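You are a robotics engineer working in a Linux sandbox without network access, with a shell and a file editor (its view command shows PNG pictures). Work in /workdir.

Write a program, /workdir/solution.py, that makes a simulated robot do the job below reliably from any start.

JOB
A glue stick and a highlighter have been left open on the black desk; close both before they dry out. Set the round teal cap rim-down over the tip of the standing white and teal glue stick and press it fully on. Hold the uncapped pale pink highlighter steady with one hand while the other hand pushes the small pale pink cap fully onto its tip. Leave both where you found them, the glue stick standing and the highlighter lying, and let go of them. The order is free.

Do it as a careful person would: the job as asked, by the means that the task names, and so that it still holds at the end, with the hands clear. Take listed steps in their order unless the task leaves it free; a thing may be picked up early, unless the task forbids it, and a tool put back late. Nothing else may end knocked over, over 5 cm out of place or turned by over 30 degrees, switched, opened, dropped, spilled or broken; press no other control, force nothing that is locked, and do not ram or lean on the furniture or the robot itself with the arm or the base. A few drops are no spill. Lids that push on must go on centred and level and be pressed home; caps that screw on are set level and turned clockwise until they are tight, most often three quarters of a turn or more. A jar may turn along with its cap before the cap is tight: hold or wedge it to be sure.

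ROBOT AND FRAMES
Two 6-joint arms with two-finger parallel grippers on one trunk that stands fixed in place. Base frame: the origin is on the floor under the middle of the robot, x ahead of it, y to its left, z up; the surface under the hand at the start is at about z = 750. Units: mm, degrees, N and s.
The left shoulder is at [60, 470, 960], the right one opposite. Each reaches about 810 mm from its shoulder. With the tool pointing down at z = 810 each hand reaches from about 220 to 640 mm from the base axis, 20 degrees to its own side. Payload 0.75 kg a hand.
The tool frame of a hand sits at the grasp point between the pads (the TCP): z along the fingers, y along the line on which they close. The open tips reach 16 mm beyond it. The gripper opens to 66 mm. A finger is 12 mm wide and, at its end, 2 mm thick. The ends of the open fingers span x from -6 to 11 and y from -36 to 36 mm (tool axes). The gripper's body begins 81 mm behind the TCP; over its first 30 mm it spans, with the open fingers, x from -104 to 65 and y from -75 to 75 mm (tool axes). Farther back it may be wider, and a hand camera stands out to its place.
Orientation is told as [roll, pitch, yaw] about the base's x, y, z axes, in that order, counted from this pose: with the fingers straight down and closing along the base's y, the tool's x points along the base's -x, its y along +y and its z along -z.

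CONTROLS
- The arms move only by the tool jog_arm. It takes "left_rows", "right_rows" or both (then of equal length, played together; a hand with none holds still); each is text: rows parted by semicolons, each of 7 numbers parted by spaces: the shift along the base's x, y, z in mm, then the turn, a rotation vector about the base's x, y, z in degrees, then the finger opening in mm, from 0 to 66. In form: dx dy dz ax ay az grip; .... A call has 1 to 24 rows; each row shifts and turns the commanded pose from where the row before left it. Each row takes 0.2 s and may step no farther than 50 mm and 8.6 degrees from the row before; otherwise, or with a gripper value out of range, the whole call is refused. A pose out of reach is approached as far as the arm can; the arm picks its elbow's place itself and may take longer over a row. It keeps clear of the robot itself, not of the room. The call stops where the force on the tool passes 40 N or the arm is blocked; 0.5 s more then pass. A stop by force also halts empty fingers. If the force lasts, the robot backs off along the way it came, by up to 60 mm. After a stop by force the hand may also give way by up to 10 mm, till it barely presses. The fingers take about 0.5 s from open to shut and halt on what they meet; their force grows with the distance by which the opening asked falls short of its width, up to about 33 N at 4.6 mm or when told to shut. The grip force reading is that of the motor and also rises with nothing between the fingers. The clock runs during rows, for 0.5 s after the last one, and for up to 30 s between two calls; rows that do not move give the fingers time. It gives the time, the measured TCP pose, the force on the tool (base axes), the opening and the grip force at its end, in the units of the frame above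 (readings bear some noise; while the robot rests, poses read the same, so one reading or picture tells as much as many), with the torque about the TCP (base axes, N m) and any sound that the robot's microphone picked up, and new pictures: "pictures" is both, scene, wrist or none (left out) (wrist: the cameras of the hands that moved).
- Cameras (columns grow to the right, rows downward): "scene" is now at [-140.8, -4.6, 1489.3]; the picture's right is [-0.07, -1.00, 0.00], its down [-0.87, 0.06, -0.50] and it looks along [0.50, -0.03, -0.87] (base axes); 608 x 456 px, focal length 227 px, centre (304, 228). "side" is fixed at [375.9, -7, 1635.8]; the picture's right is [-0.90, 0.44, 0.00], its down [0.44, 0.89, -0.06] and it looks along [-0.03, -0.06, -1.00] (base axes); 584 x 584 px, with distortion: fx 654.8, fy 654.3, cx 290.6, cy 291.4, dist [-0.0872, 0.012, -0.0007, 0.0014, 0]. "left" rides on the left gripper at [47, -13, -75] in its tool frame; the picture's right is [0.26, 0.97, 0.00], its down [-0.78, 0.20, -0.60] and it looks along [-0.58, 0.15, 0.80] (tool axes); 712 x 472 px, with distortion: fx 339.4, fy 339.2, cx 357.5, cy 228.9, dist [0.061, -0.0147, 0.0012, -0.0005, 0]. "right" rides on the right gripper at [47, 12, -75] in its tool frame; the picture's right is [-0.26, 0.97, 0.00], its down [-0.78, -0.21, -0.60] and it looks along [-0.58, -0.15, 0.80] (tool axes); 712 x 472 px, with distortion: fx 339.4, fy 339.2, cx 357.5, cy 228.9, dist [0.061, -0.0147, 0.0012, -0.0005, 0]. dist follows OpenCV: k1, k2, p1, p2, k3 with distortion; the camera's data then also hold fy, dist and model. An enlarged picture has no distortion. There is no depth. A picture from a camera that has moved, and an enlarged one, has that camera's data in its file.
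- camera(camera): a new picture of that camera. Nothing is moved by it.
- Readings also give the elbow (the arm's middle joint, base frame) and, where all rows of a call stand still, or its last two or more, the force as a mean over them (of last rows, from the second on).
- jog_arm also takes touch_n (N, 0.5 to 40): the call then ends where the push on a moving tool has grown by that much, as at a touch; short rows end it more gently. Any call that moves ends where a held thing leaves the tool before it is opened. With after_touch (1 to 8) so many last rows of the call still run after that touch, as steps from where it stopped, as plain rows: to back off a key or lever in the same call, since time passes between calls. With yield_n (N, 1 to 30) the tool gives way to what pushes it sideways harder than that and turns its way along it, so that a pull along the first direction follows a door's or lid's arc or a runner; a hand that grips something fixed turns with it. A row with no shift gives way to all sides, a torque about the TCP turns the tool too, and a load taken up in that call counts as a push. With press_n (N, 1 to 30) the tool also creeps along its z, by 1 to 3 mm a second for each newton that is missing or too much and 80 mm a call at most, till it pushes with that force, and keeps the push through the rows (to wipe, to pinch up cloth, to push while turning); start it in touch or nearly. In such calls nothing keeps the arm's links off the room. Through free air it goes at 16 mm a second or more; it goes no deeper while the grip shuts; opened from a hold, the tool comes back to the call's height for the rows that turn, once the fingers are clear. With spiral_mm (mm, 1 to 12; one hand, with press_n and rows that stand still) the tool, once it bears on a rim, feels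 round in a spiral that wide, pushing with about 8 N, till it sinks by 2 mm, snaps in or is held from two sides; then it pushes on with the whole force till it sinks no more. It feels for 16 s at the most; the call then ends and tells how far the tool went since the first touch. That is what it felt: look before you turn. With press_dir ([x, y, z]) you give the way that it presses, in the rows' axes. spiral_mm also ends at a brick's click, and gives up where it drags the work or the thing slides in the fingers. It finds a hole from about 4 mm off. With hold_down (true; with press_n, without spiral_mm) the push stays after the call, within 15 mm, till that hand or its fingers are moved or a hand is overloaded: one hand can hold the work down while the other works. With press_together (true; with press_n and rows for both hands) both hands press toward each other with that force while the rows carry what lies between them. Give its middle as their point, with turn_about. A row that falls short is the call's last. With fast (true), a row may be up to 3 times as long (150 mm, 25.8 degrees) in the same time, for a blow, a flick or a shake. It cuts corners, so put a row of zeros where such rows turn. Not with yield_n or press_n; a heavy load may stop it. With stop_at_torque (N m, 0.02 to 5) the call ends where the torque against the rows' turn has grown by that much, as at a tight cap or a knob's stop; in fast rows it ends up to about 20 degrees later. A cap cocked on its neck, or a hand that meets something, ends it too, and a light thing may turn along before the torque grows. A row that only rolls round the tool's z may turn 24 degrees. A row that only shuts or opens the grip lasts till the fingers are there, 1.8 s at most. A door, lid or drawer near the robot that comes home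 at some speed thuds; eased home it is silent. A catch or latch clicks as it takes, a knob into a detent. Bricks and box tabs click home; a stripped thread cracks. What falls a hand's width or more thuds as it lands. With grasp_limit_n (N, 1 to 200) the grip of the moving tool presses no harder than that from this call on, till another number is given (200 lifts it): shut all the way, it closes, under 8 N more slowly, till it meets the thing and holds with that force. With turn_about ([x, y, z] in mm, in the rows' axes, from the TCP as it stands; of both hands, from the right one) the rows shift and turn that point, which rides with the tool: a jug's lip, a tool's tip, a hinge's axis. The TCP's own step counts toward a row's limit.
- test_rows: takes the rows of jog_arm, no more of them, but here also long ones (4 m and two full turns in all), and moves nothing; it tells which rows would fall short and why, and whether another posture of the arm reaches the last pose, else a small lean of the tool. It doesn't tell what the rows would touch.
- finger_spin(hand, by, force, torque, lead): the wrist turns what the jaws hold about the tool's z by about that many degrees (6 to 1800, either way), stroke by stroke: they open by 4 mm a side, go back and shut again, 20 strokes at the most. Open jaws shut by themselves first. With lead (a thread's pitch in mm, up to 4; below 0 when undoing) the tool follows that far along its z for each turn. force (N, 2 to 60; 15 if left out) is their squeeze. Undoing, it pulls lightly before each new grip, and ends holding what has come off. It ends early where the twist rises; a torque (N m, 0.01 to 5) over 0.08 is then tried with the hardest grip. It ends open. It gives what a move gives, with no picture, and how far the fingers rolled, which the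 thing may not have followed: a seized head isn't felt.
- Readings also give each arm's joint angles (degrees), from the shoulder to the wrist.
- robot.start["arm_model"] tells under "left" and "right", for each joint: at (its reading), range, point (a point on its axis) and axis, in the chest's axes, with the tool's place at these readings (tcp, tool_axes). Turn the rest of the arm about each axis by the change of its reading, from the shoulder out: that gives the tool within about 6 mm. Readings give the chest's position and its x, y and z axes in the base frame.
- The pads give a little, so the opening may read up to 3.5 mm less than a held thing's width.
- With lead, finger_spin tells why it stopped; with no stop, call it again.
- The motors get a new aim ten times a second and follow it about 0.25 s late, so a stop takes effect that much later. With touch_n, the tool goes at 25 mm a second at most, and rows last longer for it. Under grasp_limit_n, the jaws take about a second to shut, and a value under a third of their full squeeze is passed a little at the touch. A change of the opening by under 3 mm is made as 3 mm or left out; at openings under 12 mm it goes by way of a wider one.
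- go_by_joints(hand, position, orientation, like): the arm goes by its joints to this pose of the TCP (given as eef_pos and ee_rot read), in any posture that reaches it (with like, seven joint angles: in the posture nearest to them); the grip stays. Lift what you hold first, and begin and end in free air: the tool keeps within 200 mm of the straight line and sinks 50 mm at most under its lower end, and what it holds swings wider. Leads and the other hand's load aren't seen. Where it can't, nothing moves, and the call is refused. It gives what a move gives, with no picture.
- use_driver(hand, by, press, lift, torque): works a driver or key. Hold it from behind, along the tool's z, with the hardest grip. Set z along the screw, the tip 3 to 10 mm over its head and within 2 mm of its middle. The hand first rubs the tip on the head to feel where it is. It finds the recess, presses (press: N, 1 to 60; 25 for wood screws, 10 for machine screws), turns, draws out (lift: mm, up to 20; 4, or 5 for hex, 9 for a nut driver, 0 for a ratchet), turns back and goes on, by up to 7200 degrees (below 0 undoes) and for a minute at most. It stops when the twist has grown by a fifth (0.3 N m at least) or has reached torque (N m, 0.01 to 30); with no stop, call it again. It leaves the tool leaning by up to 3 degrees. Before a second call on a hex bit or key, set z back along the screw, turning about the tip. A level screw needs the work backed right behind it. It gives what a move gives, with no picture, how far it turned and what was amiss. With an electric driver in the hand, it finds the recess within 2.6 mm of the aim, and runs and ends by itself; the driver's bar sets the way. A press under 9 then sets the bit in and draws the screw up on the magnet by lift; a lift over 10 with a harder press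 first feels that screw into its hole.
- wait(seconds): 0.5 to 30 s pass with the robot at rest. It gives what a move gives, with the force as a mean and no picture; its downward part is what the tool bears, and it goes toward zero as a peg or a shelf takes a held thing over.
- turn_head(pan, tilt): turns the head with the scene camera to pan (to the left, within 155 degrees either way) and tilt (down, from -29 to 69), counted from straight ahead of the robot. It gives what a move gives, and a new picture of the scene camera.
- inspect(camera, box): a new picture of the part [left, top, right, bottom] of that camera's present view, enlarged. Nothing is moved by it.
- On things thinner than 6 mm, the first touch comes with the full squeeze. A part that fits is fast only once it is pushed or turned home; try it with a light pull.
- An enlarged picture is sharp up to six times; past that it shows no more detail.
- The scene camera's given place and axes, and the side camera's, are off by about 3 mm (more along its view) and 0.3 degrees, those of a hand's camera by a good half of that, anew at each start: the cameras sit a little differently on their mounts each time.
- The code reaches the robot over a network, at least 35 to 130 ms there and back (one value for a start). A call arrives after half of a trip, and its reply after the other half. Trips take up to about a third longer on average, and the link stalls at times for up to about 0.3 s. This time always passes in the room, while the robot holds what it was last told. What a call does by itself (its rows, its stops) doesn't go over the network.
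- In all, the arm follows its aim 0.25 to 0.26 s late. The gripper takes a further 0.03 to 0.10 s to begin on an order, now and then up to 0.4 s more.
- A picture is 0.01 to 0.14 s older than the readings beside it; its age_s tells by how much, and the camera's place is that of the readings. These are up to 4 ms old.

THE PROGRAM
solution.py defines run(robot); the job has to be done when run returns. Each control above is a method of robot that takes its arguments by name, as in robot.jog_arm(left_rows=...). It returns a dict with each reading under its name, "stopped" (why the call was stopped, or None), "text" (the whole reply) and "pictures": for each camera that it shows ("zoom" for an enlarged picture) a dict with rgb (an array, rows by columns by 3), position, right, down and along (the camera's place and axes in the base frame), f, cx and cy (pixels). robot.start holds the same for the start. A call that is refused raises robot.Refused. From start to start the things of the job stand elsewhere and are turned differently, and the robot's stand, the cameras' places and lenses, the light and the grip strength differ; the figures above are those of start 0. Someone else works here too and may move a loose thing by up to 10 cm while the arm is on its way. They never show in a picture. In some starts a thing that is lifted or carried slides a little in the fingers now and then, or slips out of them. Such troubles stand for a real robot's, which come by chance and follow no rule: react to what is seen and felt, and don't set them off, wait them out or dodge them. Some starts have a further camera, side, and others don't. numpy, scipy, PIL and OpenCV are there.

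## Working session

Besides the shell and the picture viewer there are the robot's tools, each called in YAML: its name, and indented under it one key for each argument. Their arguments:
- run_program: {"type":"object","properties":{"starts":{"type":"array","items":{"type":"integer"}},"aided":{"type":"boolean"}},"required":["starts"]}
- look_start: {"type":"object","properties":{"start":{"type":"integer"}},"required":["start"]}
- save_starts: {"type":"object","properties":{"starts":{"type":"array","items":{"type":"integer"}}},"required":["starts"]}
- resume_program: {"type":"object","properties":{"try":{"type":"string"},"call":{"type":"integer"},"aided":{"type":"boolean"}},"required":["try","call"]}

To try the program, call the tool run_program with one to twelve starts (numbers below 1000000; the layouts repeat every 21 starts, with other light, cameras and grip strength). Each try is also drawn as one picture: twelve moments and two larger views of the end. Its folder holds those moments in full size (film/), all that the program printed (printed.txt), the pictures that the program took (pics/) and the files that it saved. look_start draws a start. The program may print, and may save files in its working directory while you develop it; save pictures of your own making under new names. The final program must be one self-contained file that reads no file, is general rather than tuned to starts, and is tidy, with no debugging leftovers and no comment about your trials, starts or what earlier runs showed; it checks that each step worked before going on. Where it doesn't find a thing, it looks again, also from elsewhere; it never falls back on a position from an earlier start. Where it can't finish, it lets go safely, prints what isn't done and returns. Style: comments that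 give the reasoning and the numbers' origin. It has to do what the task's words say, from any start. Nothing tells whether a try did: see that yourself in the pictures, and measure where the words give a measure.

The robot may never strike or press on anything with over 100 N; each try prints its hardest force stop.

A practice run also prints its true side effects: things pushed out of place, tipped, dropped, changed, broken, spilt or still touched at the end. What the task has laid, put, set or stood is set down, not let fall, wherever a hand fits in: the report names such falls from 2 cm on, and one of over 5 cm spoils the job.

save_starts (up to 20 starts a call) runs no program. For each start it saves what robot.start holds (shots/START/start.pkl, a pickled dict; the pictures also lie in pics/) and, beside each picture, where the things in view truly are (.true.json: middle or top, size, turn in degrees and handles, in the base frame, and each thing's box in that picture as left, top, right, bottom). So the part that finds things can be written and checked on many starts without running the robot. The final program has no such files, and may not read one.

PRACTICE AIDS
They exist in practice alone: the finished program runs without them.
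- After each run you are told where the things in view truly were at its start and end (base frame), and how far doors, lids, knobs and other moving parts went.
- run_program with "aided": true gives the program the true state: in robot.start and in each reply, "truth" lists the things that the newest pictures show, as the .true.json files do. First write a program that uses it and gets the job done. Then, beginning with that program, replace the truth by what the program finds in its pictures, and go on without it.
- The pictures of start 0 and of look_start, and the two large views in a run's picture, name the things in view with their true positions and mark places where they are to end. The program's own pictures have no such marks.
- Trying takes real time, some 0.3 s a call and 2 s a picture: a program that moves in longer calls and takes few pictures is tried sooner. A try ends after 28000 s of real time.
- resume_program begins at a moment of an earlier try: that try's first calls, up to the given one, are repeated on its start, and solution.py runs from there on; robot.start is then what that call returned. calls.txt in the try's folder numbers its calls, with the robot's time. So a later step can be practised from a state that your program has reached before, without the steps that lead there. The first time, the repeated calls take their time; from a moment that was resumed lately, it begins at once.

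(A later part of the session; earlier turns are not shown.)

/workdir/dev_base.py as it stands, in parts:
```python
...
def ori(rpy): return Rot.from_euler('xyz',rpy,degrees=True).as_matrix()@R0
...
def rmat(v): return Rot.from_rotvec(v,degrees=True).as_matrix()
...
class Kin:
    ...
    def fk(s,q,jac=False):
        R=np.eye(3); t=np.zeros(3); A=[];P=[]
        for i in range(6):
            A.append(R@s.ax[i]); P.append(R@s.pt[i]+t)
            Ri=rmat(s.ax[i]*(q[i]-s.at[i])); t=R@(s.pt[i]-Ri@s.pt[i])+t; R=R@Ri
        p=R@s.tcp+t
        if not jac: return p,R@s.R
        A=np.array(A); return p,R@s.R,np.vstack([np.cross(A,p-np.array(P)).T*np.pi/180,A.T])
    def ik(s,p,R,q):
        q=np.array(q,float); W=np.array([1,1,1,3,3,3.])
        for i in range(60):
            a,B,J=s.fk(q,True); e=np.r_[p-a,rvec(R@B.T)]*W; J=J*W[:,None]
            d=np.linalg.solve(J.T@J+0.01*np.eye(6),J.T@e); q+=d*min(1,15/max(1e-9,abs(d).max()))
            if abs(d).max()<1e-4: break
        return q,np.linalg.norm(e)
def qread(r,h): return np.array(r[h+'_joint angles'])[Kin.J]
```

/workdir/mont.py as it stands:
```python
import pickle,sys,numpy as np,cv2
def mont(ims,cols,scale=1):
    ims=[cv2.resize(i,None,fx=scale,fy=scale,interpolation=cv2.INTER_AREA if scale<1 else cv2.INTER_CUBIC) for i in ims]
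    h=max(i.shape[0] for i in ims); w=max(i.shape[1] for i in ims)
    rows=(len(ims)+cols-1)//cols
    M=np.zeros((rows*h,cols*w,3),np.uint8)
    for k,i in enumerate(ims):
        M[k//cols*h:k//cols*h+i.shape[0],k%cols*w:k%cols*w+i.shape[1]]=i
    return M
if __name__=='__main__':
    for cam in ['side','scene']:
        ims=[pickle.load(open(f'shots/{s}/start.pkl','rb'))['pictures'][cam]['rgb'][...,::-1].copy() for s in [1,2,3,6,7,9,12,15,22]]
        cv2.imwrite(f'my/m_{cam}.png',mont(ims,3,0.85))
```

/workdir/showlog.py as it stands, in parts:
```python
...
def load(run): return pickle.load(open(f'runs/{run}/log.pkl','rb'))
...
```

```bash
cd /workdir && ls && cat src/10_geom.py && cat src/20_vision.py
```

```text
calib0.py
dev_base.py
devlib.py
exp.py
ls_truth.py
mont.py
my
pics
runs
shots
showlog.py
solution.py
src
start0
t1.py
t2.py
t3.py
t4.py
t5.py
vis_dev.py
import itertools

import cv2
import numpy as np
from scipy.ndimage import map_coordinates
from scipy.spatial import ConvexHull
from scipy.spatial.transform import Rotation

UP = np.array([0.0, 0.0, 1.0])
TOOL_DOWN = np.diag([-1.0, 1.0, -1.0])   # the tool's axes at roll, pitch, yaw = 0


# ---------------------------------------------------------------- poses (4 x 4, mm, degrees)

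def rot(vector):
    return Rotation.from_rotvec(vector, degrees=True).as_matrix()


def rotvec(matrix):
    return Rotation.from_matrix(matrix).as_rotvec(degrees=True)


def pose(position=(0, 0, 0), axes=np.eye(3)):
    T = np.eye(4)
    T[:3, :3], T[:3, 3] = axes, position
    return T


def inv(T):
    return pose(-T[:3, :3].T @ T[:3, 3], T[:3, :3].T)


def apply(T, points):
    return np.asarray(points, float) @ T[:3, :3].T + T[:3, 3]


def nudge(T, shift=(0, 0, 0), turn=(0, 0, 0), about=None):
    """T turned about a point (its own origin by default) and shifted, in the outer axes."""
    about = T[:3, 3] if about is None else about
    R = rot(turn)
    return pose(R @ (T[:3, 3] - about) + about + shift, R @ T[:3, :3])


def between(A, B):
    """The shift and the turn that take pose A to pose B."""
    return B[:3, 3] - A[:3, 3], rotvec(B[:3, :3] @ A[:3, :3].T)


def unit(v):
    return np.asarray(v, float) / np.linalg.norm(v)


def swing(a, b):
    """The least turn that takes direction a to direction b."""
    axis = np.cross(a, b)
    size = np.linalg.norm(axis)
    return axis / max(size, 1e-9) * np.degrees(np.arctan2(size, np.dot(a, b)))


def angle(a, b):
    return np.degrees(np.arctan2(np.linalg.norm(np.cross(a, b)), np.dot(a, b)))


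def heading(v):
    return np.degrees(np.arctan2(v[1], v[0]))


def leaning(azimuth, tilt):
    """Tool axes with the fingers leaning from straight down toward an azimuth, closing level."""
    return rot([0, 0, azimuth]) @ rot([0, -tilt, 0]) @ TOOL_DOWN


# ---------------------------------------------------------------- the shapes of the four things

def rod(width, z0, z1, bevel0=0.0, bevel1=0.0):
    """Corners of a bevelled cylinder along z."""
    a = np.linspace(0, 2 * np.pi, 72, endpoint=False)
    r = width / 2
    rings = [(r - bevel0, z0), (r, z0 + bevel0), (r, z1 - bevel1), (r - bevel1, z1)]
    return np.vstack([np.c_[k * np.cos(a), k * np.sin(a), np.full(len(a), z)] for k, z in rings])


def bar(wx, wy, z0, z1, radius):
    """Corners of a box along z with rounded edges."""
    ball = np.array([unit(v) for v in itertools.product(range(4), repeat=3) if max(v) == 3])
    corner = ball * radius + np.array([wx, wy, z1 - z0]) / 2 - radius
    return np.vstack([corner * s for s in itertools.product((-1, 1), repeat=3)]) + [0, 0, (z0 + z1) / 2]


def box(xs, ys, zs):
    return np.array(list(itertools.product(xs, ys, zs)), float)


class Shape:
    """Convex, coloured parts stacked along z."""

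    def __init__(self, parts, is_round):
        self.parts, self.is_round = parts, is_round
        corners = np.vstack([v for _, v in parts])
        self.z0, self.z1 = corners[:, 2].min(), corners[:, 2].max()
        self.radius = corners[:, 1].max()
        self.middle = np.array([0, 0, (self.z0 + self.z1) / 2])
        self.bounds = box((-self.radius, self.radius), (-self.radius, self.radius), (self.z0, self.z1))


# Sizes in mm, measured on the parts. Each has z toward its closed end or tip. The origin is a
# cap's rim, the glue stick's foot, and the highlighter's shoulder, where its cap comes to sit.
STICK_SHOULDER = 61.8
STICK_BODY = [("white", rod(25.15, 0, 15.8, 0.3, 0.3)), ("teal", rod(23.9, 15.8, 19.8)),
              ("white", rod(24.65, 19.8, 59.8)), ("teal", rod(24.3, 59.8, STICK_SHOULDER, 0, 0.6))]
STICK = Shape(STICK_BODY + [("teal", rod(19.0, STICK_SHOULDER, 76.4, 0, 0.6)),
                            ("white", rod(16.1, 76.4, 82.0, 0, 0.35))], True)
TEAL_CAP = Shape([("teal", rod(25.0, 0, 34.6, 0.1, 1.1))], True)
PEN_BODY = [("pink", bar(12, 12, -129, 0, 1.3))]
PEN = Shape(PEN_BODY + [("pink", rod(7.0, 0, 13.9, 0, 0.4)), ("pink", bar(2, 4, 13.9, 22, 0.3))], False)
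PINK_CAP = Shape([("pink", bar(12, 12, 0, 35.7, 1.3))], False)


# ---------------------------------------------------------------- fitting a shape to a picture

def ramp(x, low, high):
    return np.clip((x - low) / (high - low), 0, 1)


class View:
    """An enlarged picture (these have no distortion) and how teal, pink or white each pixel is."""

    def __init__(self, picture):
        self.rgb = picture["rgb"].astype(np.float32)
        self.size = np.array(self.rgb.shape[1::-1])
        self.f = picture["f"]
        self.centre = np.array([picture["cx"], picture["cy"]]) - 0.5
        self.T = camera_pose(picture)
        smooth = cv2.GaussianBlur(self.rgb, (0, 0), 0.8)
        r, g, b = smooth.transpose(2, 0, 1)
        self.light = smooth.min(2)
        self.dark = max(10.0, min(80.0, np.percentile(self.light, 30)))   # the desk's level
        teal = ramp((np.minimum(g, b) - r) / (np.maximum(g, b) + 15), 0.08, 0.2)
        # Beige has red over green too, but also green over blue; lit pink may burn out to white.
        pink = np.maximum(ramp(r - g - 0.6 * np.maximum(g - b, 0), 7, 17), ramp(r, 240, 250))
        white = ramp(self.light, 1.2 * self.dark + 8, 1.7 * self.dark + 20) * (1 - teal)
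        self.colour = {"teal": teal, "pink": pink, "white": white}

    def pixels(self, points):
        return points[..., :2] / points[..., 2:] * self.f + self.centre

    def ray(self, pixel):
        return unit(np.r_[(pixel - self.centre) / self.f, 1])


def camera_pose(picture):
    axes = np.array([picture["right"], picture["down"], picture["along"]]).T
    return pose(picture["position"], Rotation.from_matrix(axes).as_matrix())


def hidden(points, solids):
    """Which points (camera frame) lie in or behind one of these convex solids (lists of planes)."""
    out = np.zeros(len(points), bool)
    for planes in solids:
        rate = points @ planes[:, :3].T
        t = -planes[:, 3] / np.where(abs(rate) < 1e-9, 1e-9, rate)
        enter = np.where(rate < 0, t, 0).max(1)
        leave = np.where(rate >= 0, t, 1).min(1)
        out |= np.maximum(enter, 0) < np.minimum(leave, 1)
    return out


class Outline:
    """Points, `step` pixels apart, where a shape at pose C (camera frame) shows an edge."""

    def __init__(self, view, shape, C, solids, step):
        hulls = []
        for _, corners in shape.parts:
            # A long part may pass beside the lens: cut it off 20 mm in front of it.
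            corners = corners.copy()
            short = np.clip(20 - apply(C, corners)[:, 2], 0, None)
            corners[:, 2] += short / (C[2, 2] if abs(C[2, 2]) > 0.05 else 1)
            u = view.pixels(apply(C, corners))
            ring = cv2.convexHull(u.astype(np.float32), returnPoints=False)[:, 0]
            ring = np.r_[ring, ring[0]]
            edge = np.diff(u[ring], axis=0)
            length = np.linalg.norm(edge, axis=1) + 1e-9
            hulls.append((corners[ring], u[ring], np.c_[edge[:, 1], -edge[:, 0]] / length[:, None], length))

        def depth(k, at):
            _, u, normal, length = hulls[k]
            return ((u[:-1] * normal).sum(1) - at @ normal.T)[:, length > 1e-3].min(1)

        # Of stacked parts, the one nearer to the lens along the axis hides the other.
        eye = inv(C)[2, 3]
        away = [max(v[:, 2].min() - eye, eye - v[:, 2].max(), 0) for _, v in shape.parts]
        found = []
        for k, (colour, _) in enumerate(shape.parts):
            corners, _, normal, length = hulls[k]
            run = np.r_[0, np.cumsum(length)]
            t = np.arange(step / 2, min(run[-1], 20000), step)
            i = np.searchsorted(run, t) - 1
            z = apply(C, corners)[:, 2]
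            w = (t - run[i]) / length[i]
            w = (w * z[i] / (w * z[i] + (1 - w) * z[i + 1]))[:, None]
            X, n = corners[i] * (1 - w) + corners[i + 1] * w, normal[i]
            at = view.pixels(apply(C, X))
            keep = ((at > -view.size / 3) & (at < view.size * 4 / 3)).all(1) & ~hidden(apply(C, X), solids)
            beyond = np.full(len(at), "", "U5")
            for j in sorted(set(range(len(hulls))) - {k}, key=lambda j: -away[j]):
                if away[j] < away[k]:
                    keep &= (depth(j, at) < -1.5) & (depth(j, at + 3 * n) < 0)
                else:
                    beyond[depth(j, at + 2 * n) > 0] = shape.parts[j][0]
            keep &= beyond != colour
            # Teal is the surest colour, so an edge between white and teal counts as the teal's.
            flip = beyond == "teal"
            found.append((X[keep], np.where(flip[:, None], -n, n)[keep], np.where(flip, "teal", colour)[keep]))
        self.points, self.normals, self.colours = (np.concatenate(v) for v in zip(*found))


def find_edges(view, line, C, reach):
    """For each outline point the nearest good edge along its normal: pixel, in view, found."""
    n, rows = line.normals, np.arange(len(line.points))
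    at = view.pixels(apply(C, line.points))
    s = np.arange(-reach - 7, reach + 8.0)
    across = np.c_[-n[:, 1], n[:, 0]][:, None, None] * np.array([-1.5, 0, 1.5])[:, None]
    grid = (at[:, None] + s[:, None] * n[:, None])[:, :, None] + across
    in_view = ((grid >= 0) & (grid <= view.size - 1)).all((1, 2, 3))

    def profile(image):
        return map_coordinates(image, [grid[..., 1], grid[..., 0]], order=1).mean(2)

    own = np.zeros(grid.shape[:2])
    for colour in set(line.colours):
        own += profile(view.colour[colour]) * (line.colours == colour)[:, None]
    # Gloss greys a part's very edge, so its colour only vouches for an edge; the slope places it.
    inner = np.max([np.roll(own, k, 1) for k in range(2, 7)], 0)
    outer = np.mean([np.roll(own, -k, 1) for k in range(2, 5)], 0)
    rgb = np.stack([profile(view.rgb[..., c]) for c in range(3)], -1)
    step = np.roll(rgb, 1, 1) - np.roll(rgb, -1, 1)
    slope = np.linalg.norm(step, axis=2)
    peak = (slope >= np.roll(slope, 1, 1)) & (slope >= np.roll(slope, -1, 1)) & (abs(s) <= reach)
    score = peak * slope / (slope + 25) * inner * (1 - 0.75 * outer)
    best = np.maximum(np.argmax(score * np.exp(-0.5 * (s / (1.2 * reach)) ** 2), 1), 2)
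    near = best[:, None] + np.arange(-2, 3)
    weight = (step[rows[:, None], near] * step[rows, best][:, None]).sum(-1)
    weight = np.clip(weight - 0.4 * weight[:, 2:3], 0, None)
    offset = (weight * s[near]).sum(1) / (weight.sum(1) + 1e-9)
    return at + offset[:, None] * n, in_view, in_view & (score[rows, best] > 0.1)


class Fit:
    """A shape's pose C in the camera frame, its covariance, and the share of its outline found."""

    def __init__(self, C, cov=None, share=0.0, count=0):
        self.C, self.cov, self.share, self.count = C, cov, share, count


def refine(view, shape, C, solids, guess, trust, reaches):
    """Robust least squares on the edges within these reaches (mm), held to a guess by `trust`."""
    for mm in reaches:
        distance = apply(C, shape.middle)[2]
        if distance < 25:
            return Fit(C)
        reach = int(np.clip(mm * view.f / distance, 3, 60))
        line = Outline(view, shape, C, solids, np.clip(view.f / distance * 0.6, 2, 5))
        if len(line.points) < 12:
            return Fit(C)
        at, in_view, found = find_edges(view, line, C, reach)
        if found.sum() < 12:
            return Fit(C)
        X, n, at = line.points[found], line.normals[found], at[found]
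        scale = max(0.7, reach / 3)
        for _ in range(5):
            P = apply(C, X)
            miss = ((view.pixels(P) - at) * n).sum(1)
            pull = np.c_[n, -(n * P[:, :2]).sum(1) / P[:, 2]] * view.f / P[:, 2:]
            J = np.c_[pull, np.radians(np.cross(P - C[:3, 3], pull))]
            # Neighbouring points share their errors, so each counts as twice the scale off.
            w = 1 / (1 + (miss / scale) ** 2) ** 2 / (2 * scale) ** 2
            known = J.T @ (J * w[:, None])
            d = -np.linalg.solve(known + trust, J.T @ (w * miss) + trust @ np.r_[between(guess, C)])
            C = nudge(C, d[:3], d[3:])
    cov = np.linalg.inv(known + 1e-4 * np.eye(6))
    if shape.is_round:
        cov[3:, 3:] += 1e4 * np.outer(C[:3, 2], C[:3, 2])
    return Fit(C, cov, (1 / (1 + (miss / 1.3) ** 2)).sum() / in_view.sum(), int(in_view.sum()))


def slide(view, shape, C, solids, reach, spins):
    """The pose, shifted by up to `reach` pixels and spun in the picture, whose outline fits best."""
    middle = apply(C, shape.middle)
    gap = max(1.5, 1.5 * view.f / max(middle[2], 50))
    steps = np.arange(-reach, reach + 1, max(1, gap / 1.2, reach / 40))
    shifts = np.stack(np.meshgrid(steps, steps), -1).reshape(-1, 2)
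    soft = {c: cv2.GaussianBlur(view.colour[c], (0, 0), gap / 1.5) for c, _ in shape.parts}
    best, best_pose = 0, C
    for spin in spins:
        B = nudge(C, turn=unit(middle) * spin, about=middle)
        line = Outline(view, shape, B, solids, max(3, 1.5 * gap))
        if not len(line.points):
            continue
        at = view.pixels(apply(B, line.points))
        total = np.zeros(len(shifts))
        for colour in set(line.colours):
            mine = line.colours == colour
            inner, outer = (map_coordinates(soft[colour], (at[mine] + k * gap * line.normals[mine]
                                                           + shifts[:, None]).T[::-1], order=0, cval=np.nan)
                            for k in (-1, 1))
            # A point without an edge costs, or a bar would slide along to bring more of it in view.
            total += np.nansum(inner - outer - 0.3, 0)
        if total.max() > best:
            anchor = np.clip(at, 0, view.size).mean(0)
            turn = swing(view.ray(anchor), view.ray(anchor + shifts[np.argmax(total)]))
            best, best_pose = total.max(), pose(axes=rot(turn)) @ B
    return best_pose


def locate(view, shape, guess, solids=(), reach=0.0, mm=15.0, degrees=6.0):
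    """Fits a shape that lies within `reach` pixels, and about mm and degrees, of a guess."""
    trust = np.diag(1 / np.repeat([mm, degrees], 3) ** 2.0)
    fine = (1.5, 1, 0.6, 0.4, 0.4)
    fits = [refine(view, shape, guess, solids, guess, trust, fine)]
    if reach and fits[0].share < 0.9:
        C = slide(view, shape, guess, solids, reach, (0, -degrees, degrees, -2 * degrees, 2 * degrees))
        fits.append(refine(view, shape, C, solids, C, trust, (4, 4, 2.5) + fine))
    best = max(fits, key=lambda fit: fit.share)
    if not shape.is_round and 0.3 < best.share < 0.95:
        # A square bar rolled a little either way has nearly the same outline: try both.
        for roll in (-10, 10):
            C = nudge(best.C, turn=best.C[:3, 2] * roll)
            fits.append(refine(view, shape, C, solids, best.C, trust, fine))
    return max(fits, key=lambda fit: fit.share)
```

```bash
cd /workdir && cat dev_base.py && cat devlib.py && cat exp.py && cat showlog.py && ls runs
```

```text
import numpy as np, cv2, pickle, time
from scipy.spatial.transform import Rotation as Rot
np.set_printoptions(precision=2,suppress=True,linewidth=170)
R0=np.diag([-1.,1,-1])
def ori(rpy): return Rot.from_euler('xyz',rpy,degrees=True).as_matrix()@R0
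def tilted(az,tilt): return Rot.from_euler('ZY',[az,-tilt],degrees=True).as_matrix()@R0
def rvec(R): return Rot.from_matrix(R).as_rotvec(degrees=True)
def rmat(v): return Rot.from_rotvec(v,degrees=True).as_matrix()
def proj(p,X):
    d=np.array(X)-p['position']; z=d@p['along']
    return np.array([p['cx']+p['f']*(d@p['right'])/z,p['cy']+p['f']*(d@p['down'])/z])
class Dev:
    def __init__(s,robot):
        s.robot=robot; s.r=robot.start; s.log=[]; s.grip={'left':66,'right':66}
        s.T={t['name']:t for t in robot.start.get('truth',[])}
        s.cmd={h:s.pose(h) for h in ('left','right')}
    def pose(s,h): return np.array(s.r[h+'_eef_pos']),ori(s.r[h+'_ee_rot'])
    def rec(s,tag,r):
        if 'left_eef_pos' in r: s.r=r
        for t in r.get('truth',[]) or []: s.T[t['name']]=t
        s.log.append((tag,r)); return r
    def show(s,h,tag=''):
        r=s.r; p,R=s.pose(h); c=s.cmd[h]
        print(tag,'t',r['clock'],h,p,'err',p-c[0],rvec(R@c[1].T),'F',r[h+'_contact_force'],'gap',r[h+'_finger_gap'],r[h+'_gripper_force'],'q',r[h+'_joint angles'],r['stopped'] or '')
    def rows(s,h,d,rv=(0,0,0),n=1,tag='',**kw):
        d=np.array(d,float); rv=np.array(rv,float)
        row=' '.join('%.3f'%v for v in [*(d/n),*(rv/n),s.grip[h]])
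        r=s.rec(tag,s.robot.jog_arm(**{h+'_rows':';'.join([row]*n)},**kw))
        s.cmd[h]=(s.cmd[h][0]+d,rmat(rv)@s.cmd[h][1])
        s.show(h,tag); return r
    def move(s,h,pos,R,step=35,tag='',**kw):
        d=np.array(pos)-s.cmd[h][0]; rv=rvec(R@s.cmd[h][1].T)
        n=int(max(1,np.ceil(np.linalg.norm(d)/step),np.ceil(np.linalg.norm(rv)/8)))
        return s.rows(h,d,rv,n,tag,**kw)
    def cam(s,c,tag=''): return s.rec(tag,s.robot.camera(camera=c))
    def zoom(s,c,box,tag=''): return s.rec(tag,s.robot.inspect(camera=c,box=[int(b) for b in box]))
    def zoomat(s,c,X,tag=''):
        p=s.robot.start['pictures'][c]; u=proj(p,X); w,h=(50,38) if c=='scene' else (48,48)
        return s.zoom(c,[u[0]-w,u[1]-h,u[0]+w,u[1]+h],tag)
    def save(s): pickle.dump((s.robot.start,s.log),open('log.pkl','wb'))
class Kin:
    J=[0,1,3,4,5,6]
    def __init__(s,start,h):
        m=start['arm_model'][h]; o=np.array(start['chest position'])
        s.at=np.array(m['at'])[s.J]; s.pt=np.array(m['point'])[s.J]+o; s.ax=np.array(m['axis'])[s.J]
        s.ax/=np.linalg.norm(s.ax,axis=1)[:,None]; s.rng=np.array(m['range'])[s.J]
        s.tcp=np.array(m['tcp'])+o; s.R=Rot.from_matrix(np.array(m['tool_axes']).T).as_matrix()
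    def fk(s,q,jac=False):
        R=np.eye(3); t=np.zeros(3); A=[];P=[]
        for i in range(6):
            A.append(R@s.ax[i]); P.append(R@s.pt[i]+t)
            Ri=rmat(s.ax[i]*(q[i]-s.at[i])); t=R@(s.pt[i]-Ri@s.pt[i])+t; R=R@Ri
        p=R@s.tcp+t
        if not jac: return p,R@s.R
        A=np.array(A); return p,R@s.R,np.vstack([np.cross(A,p-np.array(P)).T*np.pi/180,A.T])
    def ik(s,p,R,q):
        q=np.array(q,float); W=np.array([1,1,1,3,3,3.])
        for i in range(60):
            a,B,J=s.fk(q,True); e=np.r_[p-a,rvec(R@B.T)]*W; J=J*W[:,None]
            d=np.linalg.solve(J.T@J+0.01*np.eye(6),J.T@e); q+=d*min(1,15/max(1e-9,abs(d).max()))
            if abs(d).max()<1e-4: break
        return q,np.linalg.norm(e)
def qread(r,h): return np.array(r[h+'_joint angles'])[Kin.J]
import glob,pickle,sys,time
for _f in sorted(glob.glob('/workdir/src/*.py')): exec(compile(open(_f).read(),_f,'exec'))
from showlog import load
from mont import mont
np.set_printoptions(precision=2,suppress=True,linewidth=170)
SH={'glue stick':STICK,'glue stick cap':TEAL_CAP,'highlighter':PEN,'highlighter cap':PINK_CAP}
def true_pose(t):
    c=np.array(t['centre'])
    if t['name']=='highlighter':
        R=rot([0,0,t['yaw']+90])@rot([0,90,0]); return pose(c+R[:,2]*53.5,R)
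    return pose([c[0],c[1],750],rot([0,0,t['yaw']]))
def draw(view,shape,C,solids=(),im=None,col=(0,255,255)):
    im=np.ascontiguousarray(view.rgb[...,::-1]).astype(np.uint8) if im is None else im
    try:
        l=Outline(view,shape,C,solids,5)
        at,iv,ok=find_edges(view,l,C,3)
    except Exception: return im
    for u,a,o in zip(view.pixels(apply(C,l.points)),at,ok):
        cv2.circle(im,tuple(int(v) for v in u*16),12,(0,255,0) if o and np.linalg.norm(u-a)<1.2 else (0,0,255),-1,cv2.LINE_AA,4)
    return im
def run(robot):
    D=Dev(robot); T=D.T
    D.show=lambda h,tag='':None
    def shot(tag):
        D.zoom('right',[150,0,560,272],tag); D.log[-1][1]['read']=D.r
    try:
        D.move('left',[300,300,1000],tilted(0,0))
        c=np.array(T['highlighter cap']['centre']); P=c+[-25,5,50]
        D.move('right',P+[0,0,90],tilted(45,0))
        D.move('right',P,tilted(45,0)); shot('t0')
        for t in (20,35,20,0,20,30):
            D.move('right',P,tilted(45,t)); shot('t%d'%t)
        D.rec('',robot.wait(seconds=10)); shot('wait')
        u=np.array([.707,.707,0]); v=np.array([-.707,.707,0]); z=np.array([0,0,1.])
        for nm,e in (('u',u),('v',v),('z',z)):
            for sg in (1,1,1,-1,-1,-1,-1):
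                D.rows('right',e*sg*(4 if nm!='z' else 6)); shot('%s%+d'%(nm,sg))
    finally: D.save()
import pickle,sys,cv2
from mont import mont
def load(run): return pickle.load(open(f'runs/{run}/log.pkl','rb'))
if __name__=='__main__':
    st,log=load(sys.argv[1]); tags=sys.argv[4:]
    ims=[]
    for t in tags:
        for tag,r in log:
            if tag==t.split(':')[0]:
                for k,p in r['pictures'].items():
                    if ':' in t and k!=t.split(':')[1]: continue
                    im=p['rgb'][...,::-1].copy(); cv2.putText(im,tag+' '+k,(5,15),0,0.5,(0,255,255),1); ims.append(im)
    cv2.imwrite('my/a.png',mont(ims,int(sys.argv[2]),float(sys.argv[3])))
003_start0
004_start0
005_start0
006_start0
007_start2
```

```bash
cd /workdir && cat mont.py && python3 -c "
import pickle
s=pickle.load(open('shots/0/start.pkl','rb'))
for k,v in s.items():
    if k=='pictures': print({c:{a:(b.shape if a=='rgb' else b) for a,b in p.items()} for c,p in v.items()})
    else: print(k,v)
"; cat shots/0/pics/000_scene.true.json; ls runs/007_start2 runs/007_start2/pics | head -30; cat runs/007_start2/calls.txt | head -20
```

```text
import pickle,sys,numpy as np,cv2
def mont(ims,cols,scale=1):
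    ims=[cv2.resize(i,None,fx=scale,fy=scale,interpolation=cv2.INTER_AREA if scale<1 else cv2.INTER_CUBIC) for i in ims]
    h=max(i.shape[0] for i in ims); w=max(i.shape[1] for i in ims)
    rows=(len(ims)+cols-1)//cols
    M=np.zeros((rows*h,cols*w,3),np.uint8)
    for k,i in enumerate(ims):
        M[k//cols*h:k//cols*h+i.shape[0],k%cols*w:k%cols*w+i.shape[1]]=i
    return M
if __name__=='__main__':
    for cam in ['side','scene']:
        ims=[pickle.load(open(f'shots/{s}/start.pkl','rb'))['pictures'][cam]['rgb'][...,::-1].copy() for s in [1,2,3,6,7,9,12,15,22]]
        cv2.imwrite(f'my/m_{cam}.png',mont(ims,3,0.85))
stopped None
text clock: 0.0
left_eef_pos: [345.5, 77.9, 1025.4]
left_ee_rot: [0.6, 0.5, -0.1]
left_contact_force: [-0.1, 0.0, 0.6]
left_ft_torque: [0.01, -0.03, -0.01]
left_finger_gap: 66.0
left_gripper_force: 0.0
left_joint angles: [53.9, 27.0, 0.0, 58.3, 0.1, 95.6, 53.8]
left_elbow: [171.1, 317.0, 1199.9]
right_eef_pos: [307.3, -176.9, 1106.3]
right_ee_rot: [-0.5, 0.3, 0.0]
right_contact_force: [0.1, 0.2, 0.2]
right_ft_torque: [-0.02, 0.02, 0.02]
right_finger_gap: 66.0
right_gripper_force: 0.1
right_joint angles: [49.9, 6.0, 0.0, 73.7, 0.0, 100.9, 49.8]
right_elbow: [117.9, -401.1, 1252.0]
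chest position: [-0.0, 0.1, 960.2]
chest axes: [[1.0, 0.0, 0.0], [0.0, 1.0, 0.0], [0.0, 0.0, 1.0]]
head pan, tilt: [-3.9, 60.2]
clock 0.0
left_eef_pos [345.5, 77.9, 1025.4]
left_ee_rot [0.6, 0.5, -0.1]
left_contact_force [-0.1, 0.0, 0.6]
left_ft_torque [0.01, -0.03, -0.01]
left_finger_gap 66.0
left_gripper_force 0.0
left_joint angles [53.9, 27.0, 0.0, 58.3, 0.1, 95.6, 53.8]
left_elbow [171.1, 317.0, 1199.9]
right_eef_pos [307.3, -176.9, 1106.3]
right_ee_rot [-0.5, 0.3, 0.0]
right_contact_force [0.1, 0.2, 0.2]
right_ft_torque [-0.02, 0.02, 0.02]
right_finger_gap 66.0
right_gripper_force 0.1
right_joint angles [49.9, 6.0, 0.0, 73.7, 0.0, 100.9, 49.8]
right_elbow [117.9, -401.1, 1252.0]
chest position [-0.0, 0.1, 960.2]
chest axes [[1.0, 0.0, 0.0], [0.0, 1.0, 0.0], [0.0, 0.0, 1.0]]
head pan, tilt [-3.9, 60.2]
{'scene': {'position': array([-140.8,   -4.6, 1489.3]), 'right': array([-0.0685, -0.9977,  0.    ]), 'down': array([-0.866 ,  0.0594, -0.4965]), 'along': array([ 0.4953, -0.034 , -0.8681]), 'f': 227.2, 'cx': 304.0, 'cy': 228.0, 'age_s': 0.071, 'rgb': (456, 608, 3)}, 'right': {'position': array([ 261.2, -163.8, 1181.5]), 'right': array([ 0.2554,  0.9668, -0.0094]), 'down': array([ 0.7789, -0.2   ,  0.5943]), 'along': array([ 0.5727, -0.1591, -0.8042]), 'f': 339.4, 'cx': 357.5, 'cy': 228.9, 'fy': 339.2, 'dist': array([ 0.061 , -0.0147,  0.0012, -0.0005,  0.    ]), 'model': 'radial', 'age_s': 0.068, 'rgb': (472, 712, 3)}, 'left': {'position': array([ 299.6,   65.6, 1100.7]), 'right': array([-0.254 ,  0.9671,  0.0127]), 'down': array([0.781 , 0.1973, 0.5926]), 'along': array([ 0.5705,  0.1604, -0.8054]), 'f': 339.4, 'cx': 357.5, 'cy': 228.9, 'fy': 339.2, 'dist': array([ 0.061 , -0.0147,  0.0012, -0.0005,  0.    ]), 'model': 'radial', 'age_s': 0.099, 'rgb': (472, 712, 3)},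 'side': {'position': array([ 375.9,   -7. , 1635.8]), 'right': array([-0.8962,  0.4436,  0.    ]), 'down': array([ 0.4427,  0.8945, -0.0629]), 'along': array([-0.0279, -0.0564, -0.998 ]), 'f': 654.8, 'cx': 290.6, 'cy': 291.4, 'fy': 654.3, 'dist': array([-0.0872,  0.012 , -0.0007,  0.0014,  0.    ]), 'model': 'radial', 'age_s': 0.073, 'rgb': (584, 584, 3)}}
arm_model {'left': {'at': [53.95, 26.96, 0.0, 58.29, 0.05, 95.59, 53.79], 'range': [[-175.0, 175.0], [-104.0, 70.0], [0.0, 0.0], [2.0, 178.0], [-175.0, 175.0], [-105.0, 126.0], [-175.0, 175.0]], 'point': [[60.0, 470.0, -48.1], [60.0, 470.0, 0.0], [60.0, 470.0, 0.0], [171.3, 317.1, 240.4], [288.6, 156.0, 257.0], [347.2, 75.4, 265.3], [346.2, 76.6, 160.5]], 'axis': [[0.0, 0.0, -1.0], [0.8085, 0.5885, 0.0], [0.0, 0.0, 0.0], [0.8085, 0.5885, 0.0], [-0.5865, 0.8057, -0.0828], [0.8085, 0.5885, -0.0009], [0.0094, -0.0113, 0.9999]], 'slides': [False, False, False, False, False, False, False], 'tcp': [345.4, 77.7, 65.5], 'tool_axes': [[-1.0, 0.002, 0.0086], [0.0021, 0.9999, 0.0113], [-0.0086, 0.0113, -0.9999]]}, 'right': {'at': [49.89, 5.96, 0.0, 73.71, -0.02, 100.91, 49.82], 'range': [[-175.0, 175.0], [-104.0, 70.0], [0.0, 0.0], [2.0, 178.0], [-175.0, 175.0], [-105.0, 126.0], [-175.0, 175.0]], 'point': [[60.0, -470.0, -48.0], [60.0, -470.0, 0.0], [60.0, -470.0, 0.0], [118.2, -400.9, 292.2], [245.0, -250.4, 328.0], [308.4, -175.2, 346.0], [307.8, -176.0, 241.2]], 'axis': [[0.0, 0.0, 1.0], [-0.7648, 0.6443, 0.0], [0.0, 0.0, 0.0], [-0.7648, 0.6443, 0.0], [0.6339, 0.7524, 0.1793], [-0.7647, 0.6444, -0.0004], [-0.0063, -0.0081, -0.9999]], 'slides': [False, False, False, False, False, False, False], 'tcp': [307.2, -176.8, 146.2], 'tool_axes': [[-1.0, -0.0003, 0.0055], [-0.0003, 1.0, -0.0081], [-0.0055, -0.0081, -1.0]]}}
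{"time_s": 0.0, "things": [{"name": "glue stick", "centre": [494.0, -74.0, 791.0], "size": [24.0, 24.0, 82.0], "yaw": 92.0, "tilt": 0, "foot_top_z": [750.0, 832.0], "box": [307, 167, 313, 185]}, {"name": "highlighter", "centre": [364.0, -116.0, 756.0], "size": [12.0, 12.0, 151.0], "yaw": -45.0, "tilt": 90, "foot_top_z": [750.0, 762.0], "box": [309, 196, 340, 218]}, {"name": "glue stick cap", "centre": [523.0, 42.0, 767.0], "size": [25.0, 25.0, 35.0], "yaw": -135.0, "tilt": 0, "foot_top_z": [750.0, 785.0], "box": [279, 171, 285, 181]}, {"name": "highlighter cap", "centre": [417.0, -106.0, 768.0], "size": [12.0, 12.0, 36.0], "yaw": -135.0, "tilt": 0, "foot_top_z": [750.0, 786.0]}, {"name": "review notepad", "centre": [478.0, -340.0, 752.0], "size": [105.0, 149.0, 5.0], "yaw": -134.0, "tilt": 0, "foot_top_z": [750.0, 755.0], "box": [353, 166, 393, 199]}, {"name": "bead bracelet", "centre": [556.0, -236.0, 755.0], "size": [66.0, 80.0, 10.0], "yaw": -135.0, "tilt": 0, "foot_top_z": [750.0, 760.0], "box": [336, 163, 357, 174]}, {"name": "chilli sticker sheet", "centre": [402.0, -430.0, 750.0], "corners": [[424.0, -537.0, 750.0], [510.0, -448.0, 750.0], [381.0, -324.0, 750.0], [295.0, -413.0, 751.0]], "top_z": 752.0, "own_corners": [[381.0, -324.0, 750.0], [295.0, -413.0, 751.0], [424.0, -537.0, 750.0], [510.0, -448.0, 750.0]], "lies_open": 1.0, "box": [375, 175, 416, 217]}, {"name": "flower ruler", "centre": [548.0, -302.0, 751.0], "size": [30.0, 170.0, 2.0], "yaw": -134.0, "tilt": 0, "foot_top_z": [750.0, 751.0], "box": [347, 161, 373, 183]}]}runs/007_start2:
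calls.txt
film
film.png
log.pkl
pics
printed.txt
solution.py

runs/007_start2/pics:
000_left.json
000_left.png
000_right.json
000_right.png
000_scene.json
000_scene.png
000_side.json
000_side.png
004_zoom.json
004_zoom.png
007_zoom.json
007_zoom.png
009_zoom.json
009_zoom.png
011_zoom.json
011_zoom.png
013_zoom.json
013_zoom.png
015_zoom.json
015_zoom.png
1 2.0 s jog_arm
2 3.7 s jog_arm
3 4.9 s jog_arm
4 4.9 s inspect
5 6.1 s jog_arm
6 6.1 s inspect
7 7.1 s jog_arm
8 7.1 s inspect
9 8.1 s jog_arm
10 8.1 s inspect
11 9.3 s jog_arm
12 9.3 s inspect
13 10.5 s jog_arm
14 10.5 s inspect
15 11.5 s jog_arm
16 11.5 s inspect
17 22.1 s wait
18 22.1 s inspect
19 22.9 s jog_arm
20 22.9 s inspect
```

View /workdir/start0/pics/000_side.png

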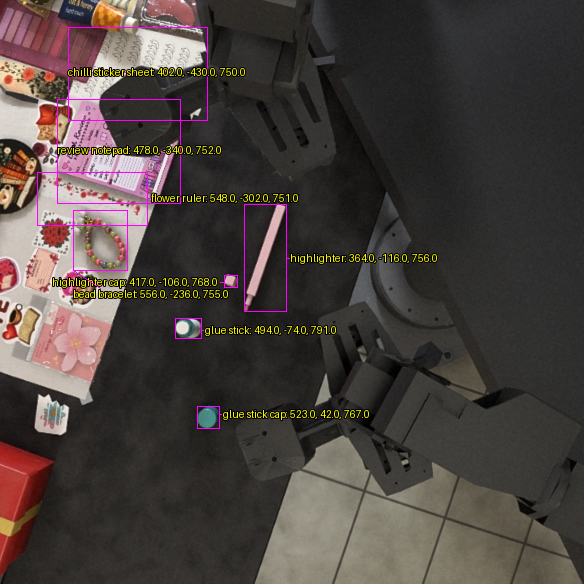

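View /workdir/runs/007_start2/film.png

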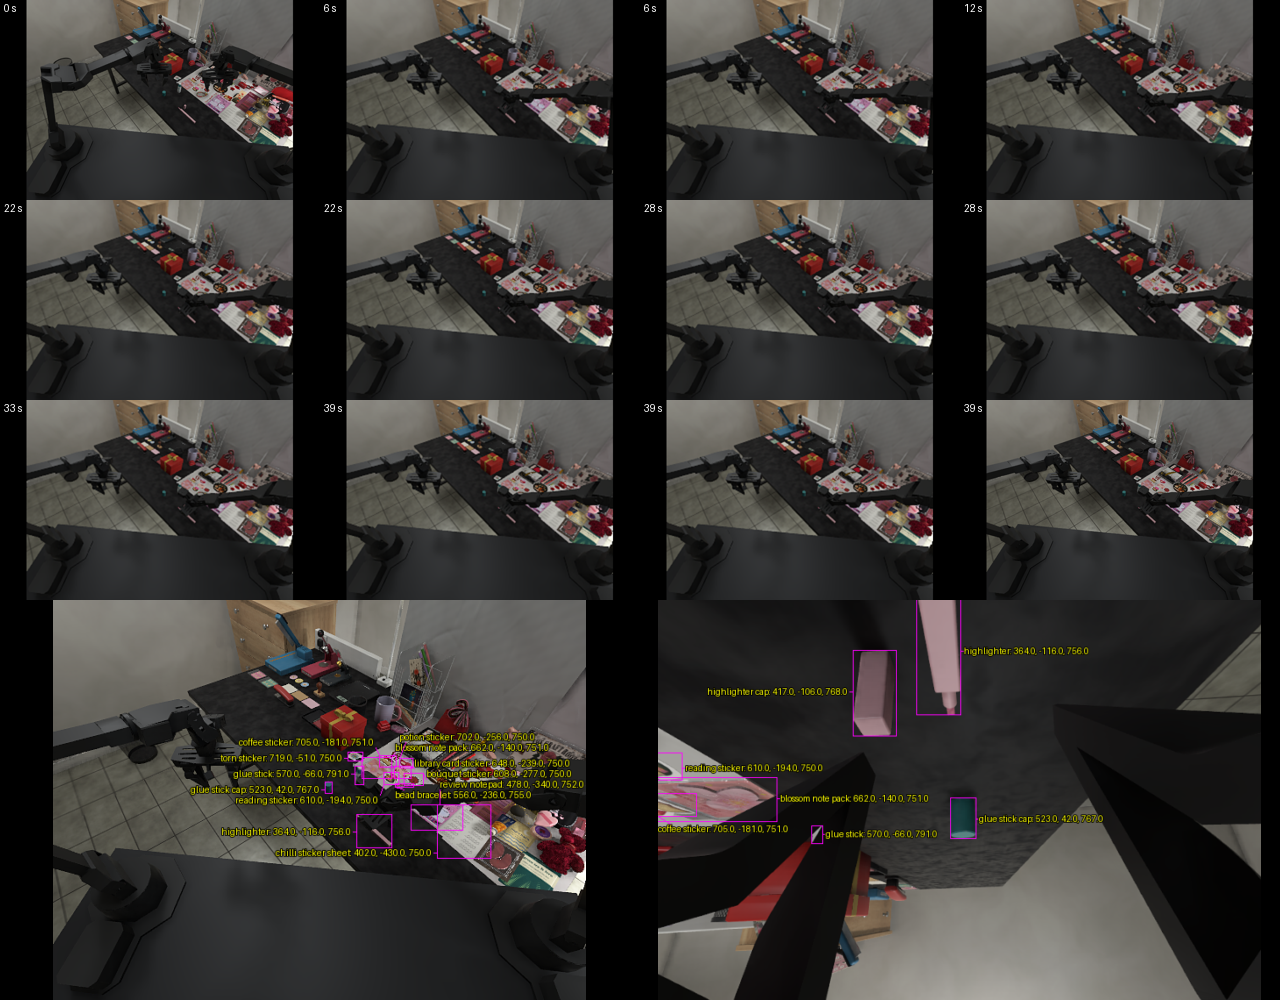

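```bash
cd /workdir && cat runs/006_start0/printed.txt | cut -c1-220 | head -20; cat runs/005_start0/printed.txt | wc -l;  cat runs/004_start0/printed.txt | wc -l; grep -n "def run" -A25 runs/006_start0/solution.py
```

```text
43
38
64:def run(robot):
65-    D=Dev(robot); T=D.T
66-    D.show=lambda h,tag='':None
67-    def shot(h,X,size,tag):
68-        r=D.cam(h,tag+'_w'); p=r['pictures'][h]; u=proj(p,X); d=np.linalg.norm(X-p['position']); hh=size/2*339/d+25
69-        hh=min(hh,235); u=np.clip(u,[hh*1.5,hh],[712-hh*1.5,472-hh])
70-        D.zoom(h,[u[0]-hh*1.5,u[1]-hh,u[0]+hh*1.5,u[1]+hh],tag)
71-    try:
72-        D.move('left',[300,300,1000],tilted(0,0))
73-        g=np.array(T['glue stick']['centre']); k=np.array(T['glue stick cap']['centre']); c=np.array(T['highlighter cap']['centre']); hl=np.array(T['highlighter']['centre'])
74-        D.zoomat('scene',g+[-50,-10,0],'sc')
75-        D.move('right',g+[-60,-60,140],tilted(42,35))
76-        for i,(az,tl,off) in enumerate([(42,35,[0,0,65]),(42,55,[-20,-20,50]),(70,40,[-10,-25,60]),(42,20,[0,0,75])]):
77-            D.move('right',g+off,tilted(az,tl)); shot('right',g+[0,0,15],60,'g%d'%i)
78-        for i,(az,tl,off) in enumerate([(45,0,[0,0,90]),(45,0,[-21,21,35]),(45,30,[-21,21,35]),(90,30,[-15,-10,40]),(0,30,[-15,10,45]),(45,10,[-50,-10,110])]):
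79-            D.move('right',c+off,tilted(az,tl)); shot('right',c+[-8,15,-5] if i<5 else hl,40 if i<5 else 140,'h%d'%i)
80-        D.move('right',[300,-330,1000],tilted(0,0))
81-        D.move('left',k+[-60,60,140],tilted(-45,35))
82-        for i,(az,tl,off) in enumerate([(-45,35,[-20,20,50]),(-45,50,[-20,20,25]),(-45,25,[-10,10,40])]):
83-            D.move('left',k+off,tilted(az,tl)); shot('left',k,40,'k%d'%i)
84-    finally: D.save()
```

```bash
cd /workdir && cat > t6.py <<'EOF'
import re,numpy as np
from dev_base import *
from showlog import load
for run in ['004_start0','005_start0']:
    st,log=load(run)
    lines=[l for l in open(f'runs/{run}/printed.txt') if ' err ' in l]
    moves=[r for t,r in log if 'left_eef_pos' in r and r.get('clock') is not None]
    data={'left':[],'right':[]}
    byclock={}
    for r in moves: byclock.setdefault(r['clock'],r)
    for l in lines:
        m=re.search(r't ([\d.]+) (left|right) \[(.*?)\] err \[(.*?)\] \[(.*?)\]',l)
        t=float(m[1]); h=m[2]; e=np.array(m[4].split(),float); er=np.array(m[5].split(),float)
        r=byclock[t]; K=Kin(st,h); p=np.array(r[h+'_eef_pos']); R=ori(r[h+'_ee_rot'])
        q,_=K.ik(p,R,qread(r,h)); qc,_=K.ik(p-e,rmat(-er)@R,q)
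        _,_,J=K.fk(q,True)
        tau=J[:3].T@np.array(r[h+'_contact_force'])*180/np.pi/1000+J[3:].T@np.array(r[h+'_ft_torque'])
        data[h].append(np.r_[qc-q,tau,q-qread(r,h)])
    for h in data:
        d=np.array(data[h])
        if len(d)<5: continue
        print(run,h,len(d))
        for j in range(6):
            a,b=np.polyfit(d[:,j],d[:,6+j],1); print(j,'slope Nm/deg %.3f'%a,'off %.3f'%b,'resid %.3f'%np.std(d[:,6+j]-a*d[:,j]-b),'range lag',d[:,j].min().round(2),d[:,j].max().round(2),'tau',d[:,6+j].min().round(2),d[:,6+j].max().round(2), 'qerr',d[:,12+j].std().round(3))
EOF
python3 t6.py
```

```text
004_start0 right 37
0 slope Nm/deg -1.379 off 0.026 resid 0.661 range lag -0.49 0.39 tau -1.17 1.26 qerr 0.044
1 slope Nm/deg -0.336 off -0.676 resid 1.161 range lag -0.1 1.29 tau -3.14 2.0 qerr 0.035
2 slope Nm/deg -4.903 off -1.900 resid 1.854 range lag -1.84 0.16 tau -3.52 6.24 qerr 0.046
3 slope Nm/deg 0.002 off -0.034 resid 0.093 range lag -27.96 38.75 tau -0.39 0.12 qerr 3.17
4 slope Nm/deg 0.124 off 0.541 resid 1.156 range lag -1.86 -0.04 tau -1.15 4.05 qerr 0.042
5 slope Nm/deg -0.001 off -0.006 resid 0.060 range lag -38.76 27.73 tau -0.1 0.12 qerr 3.208
```

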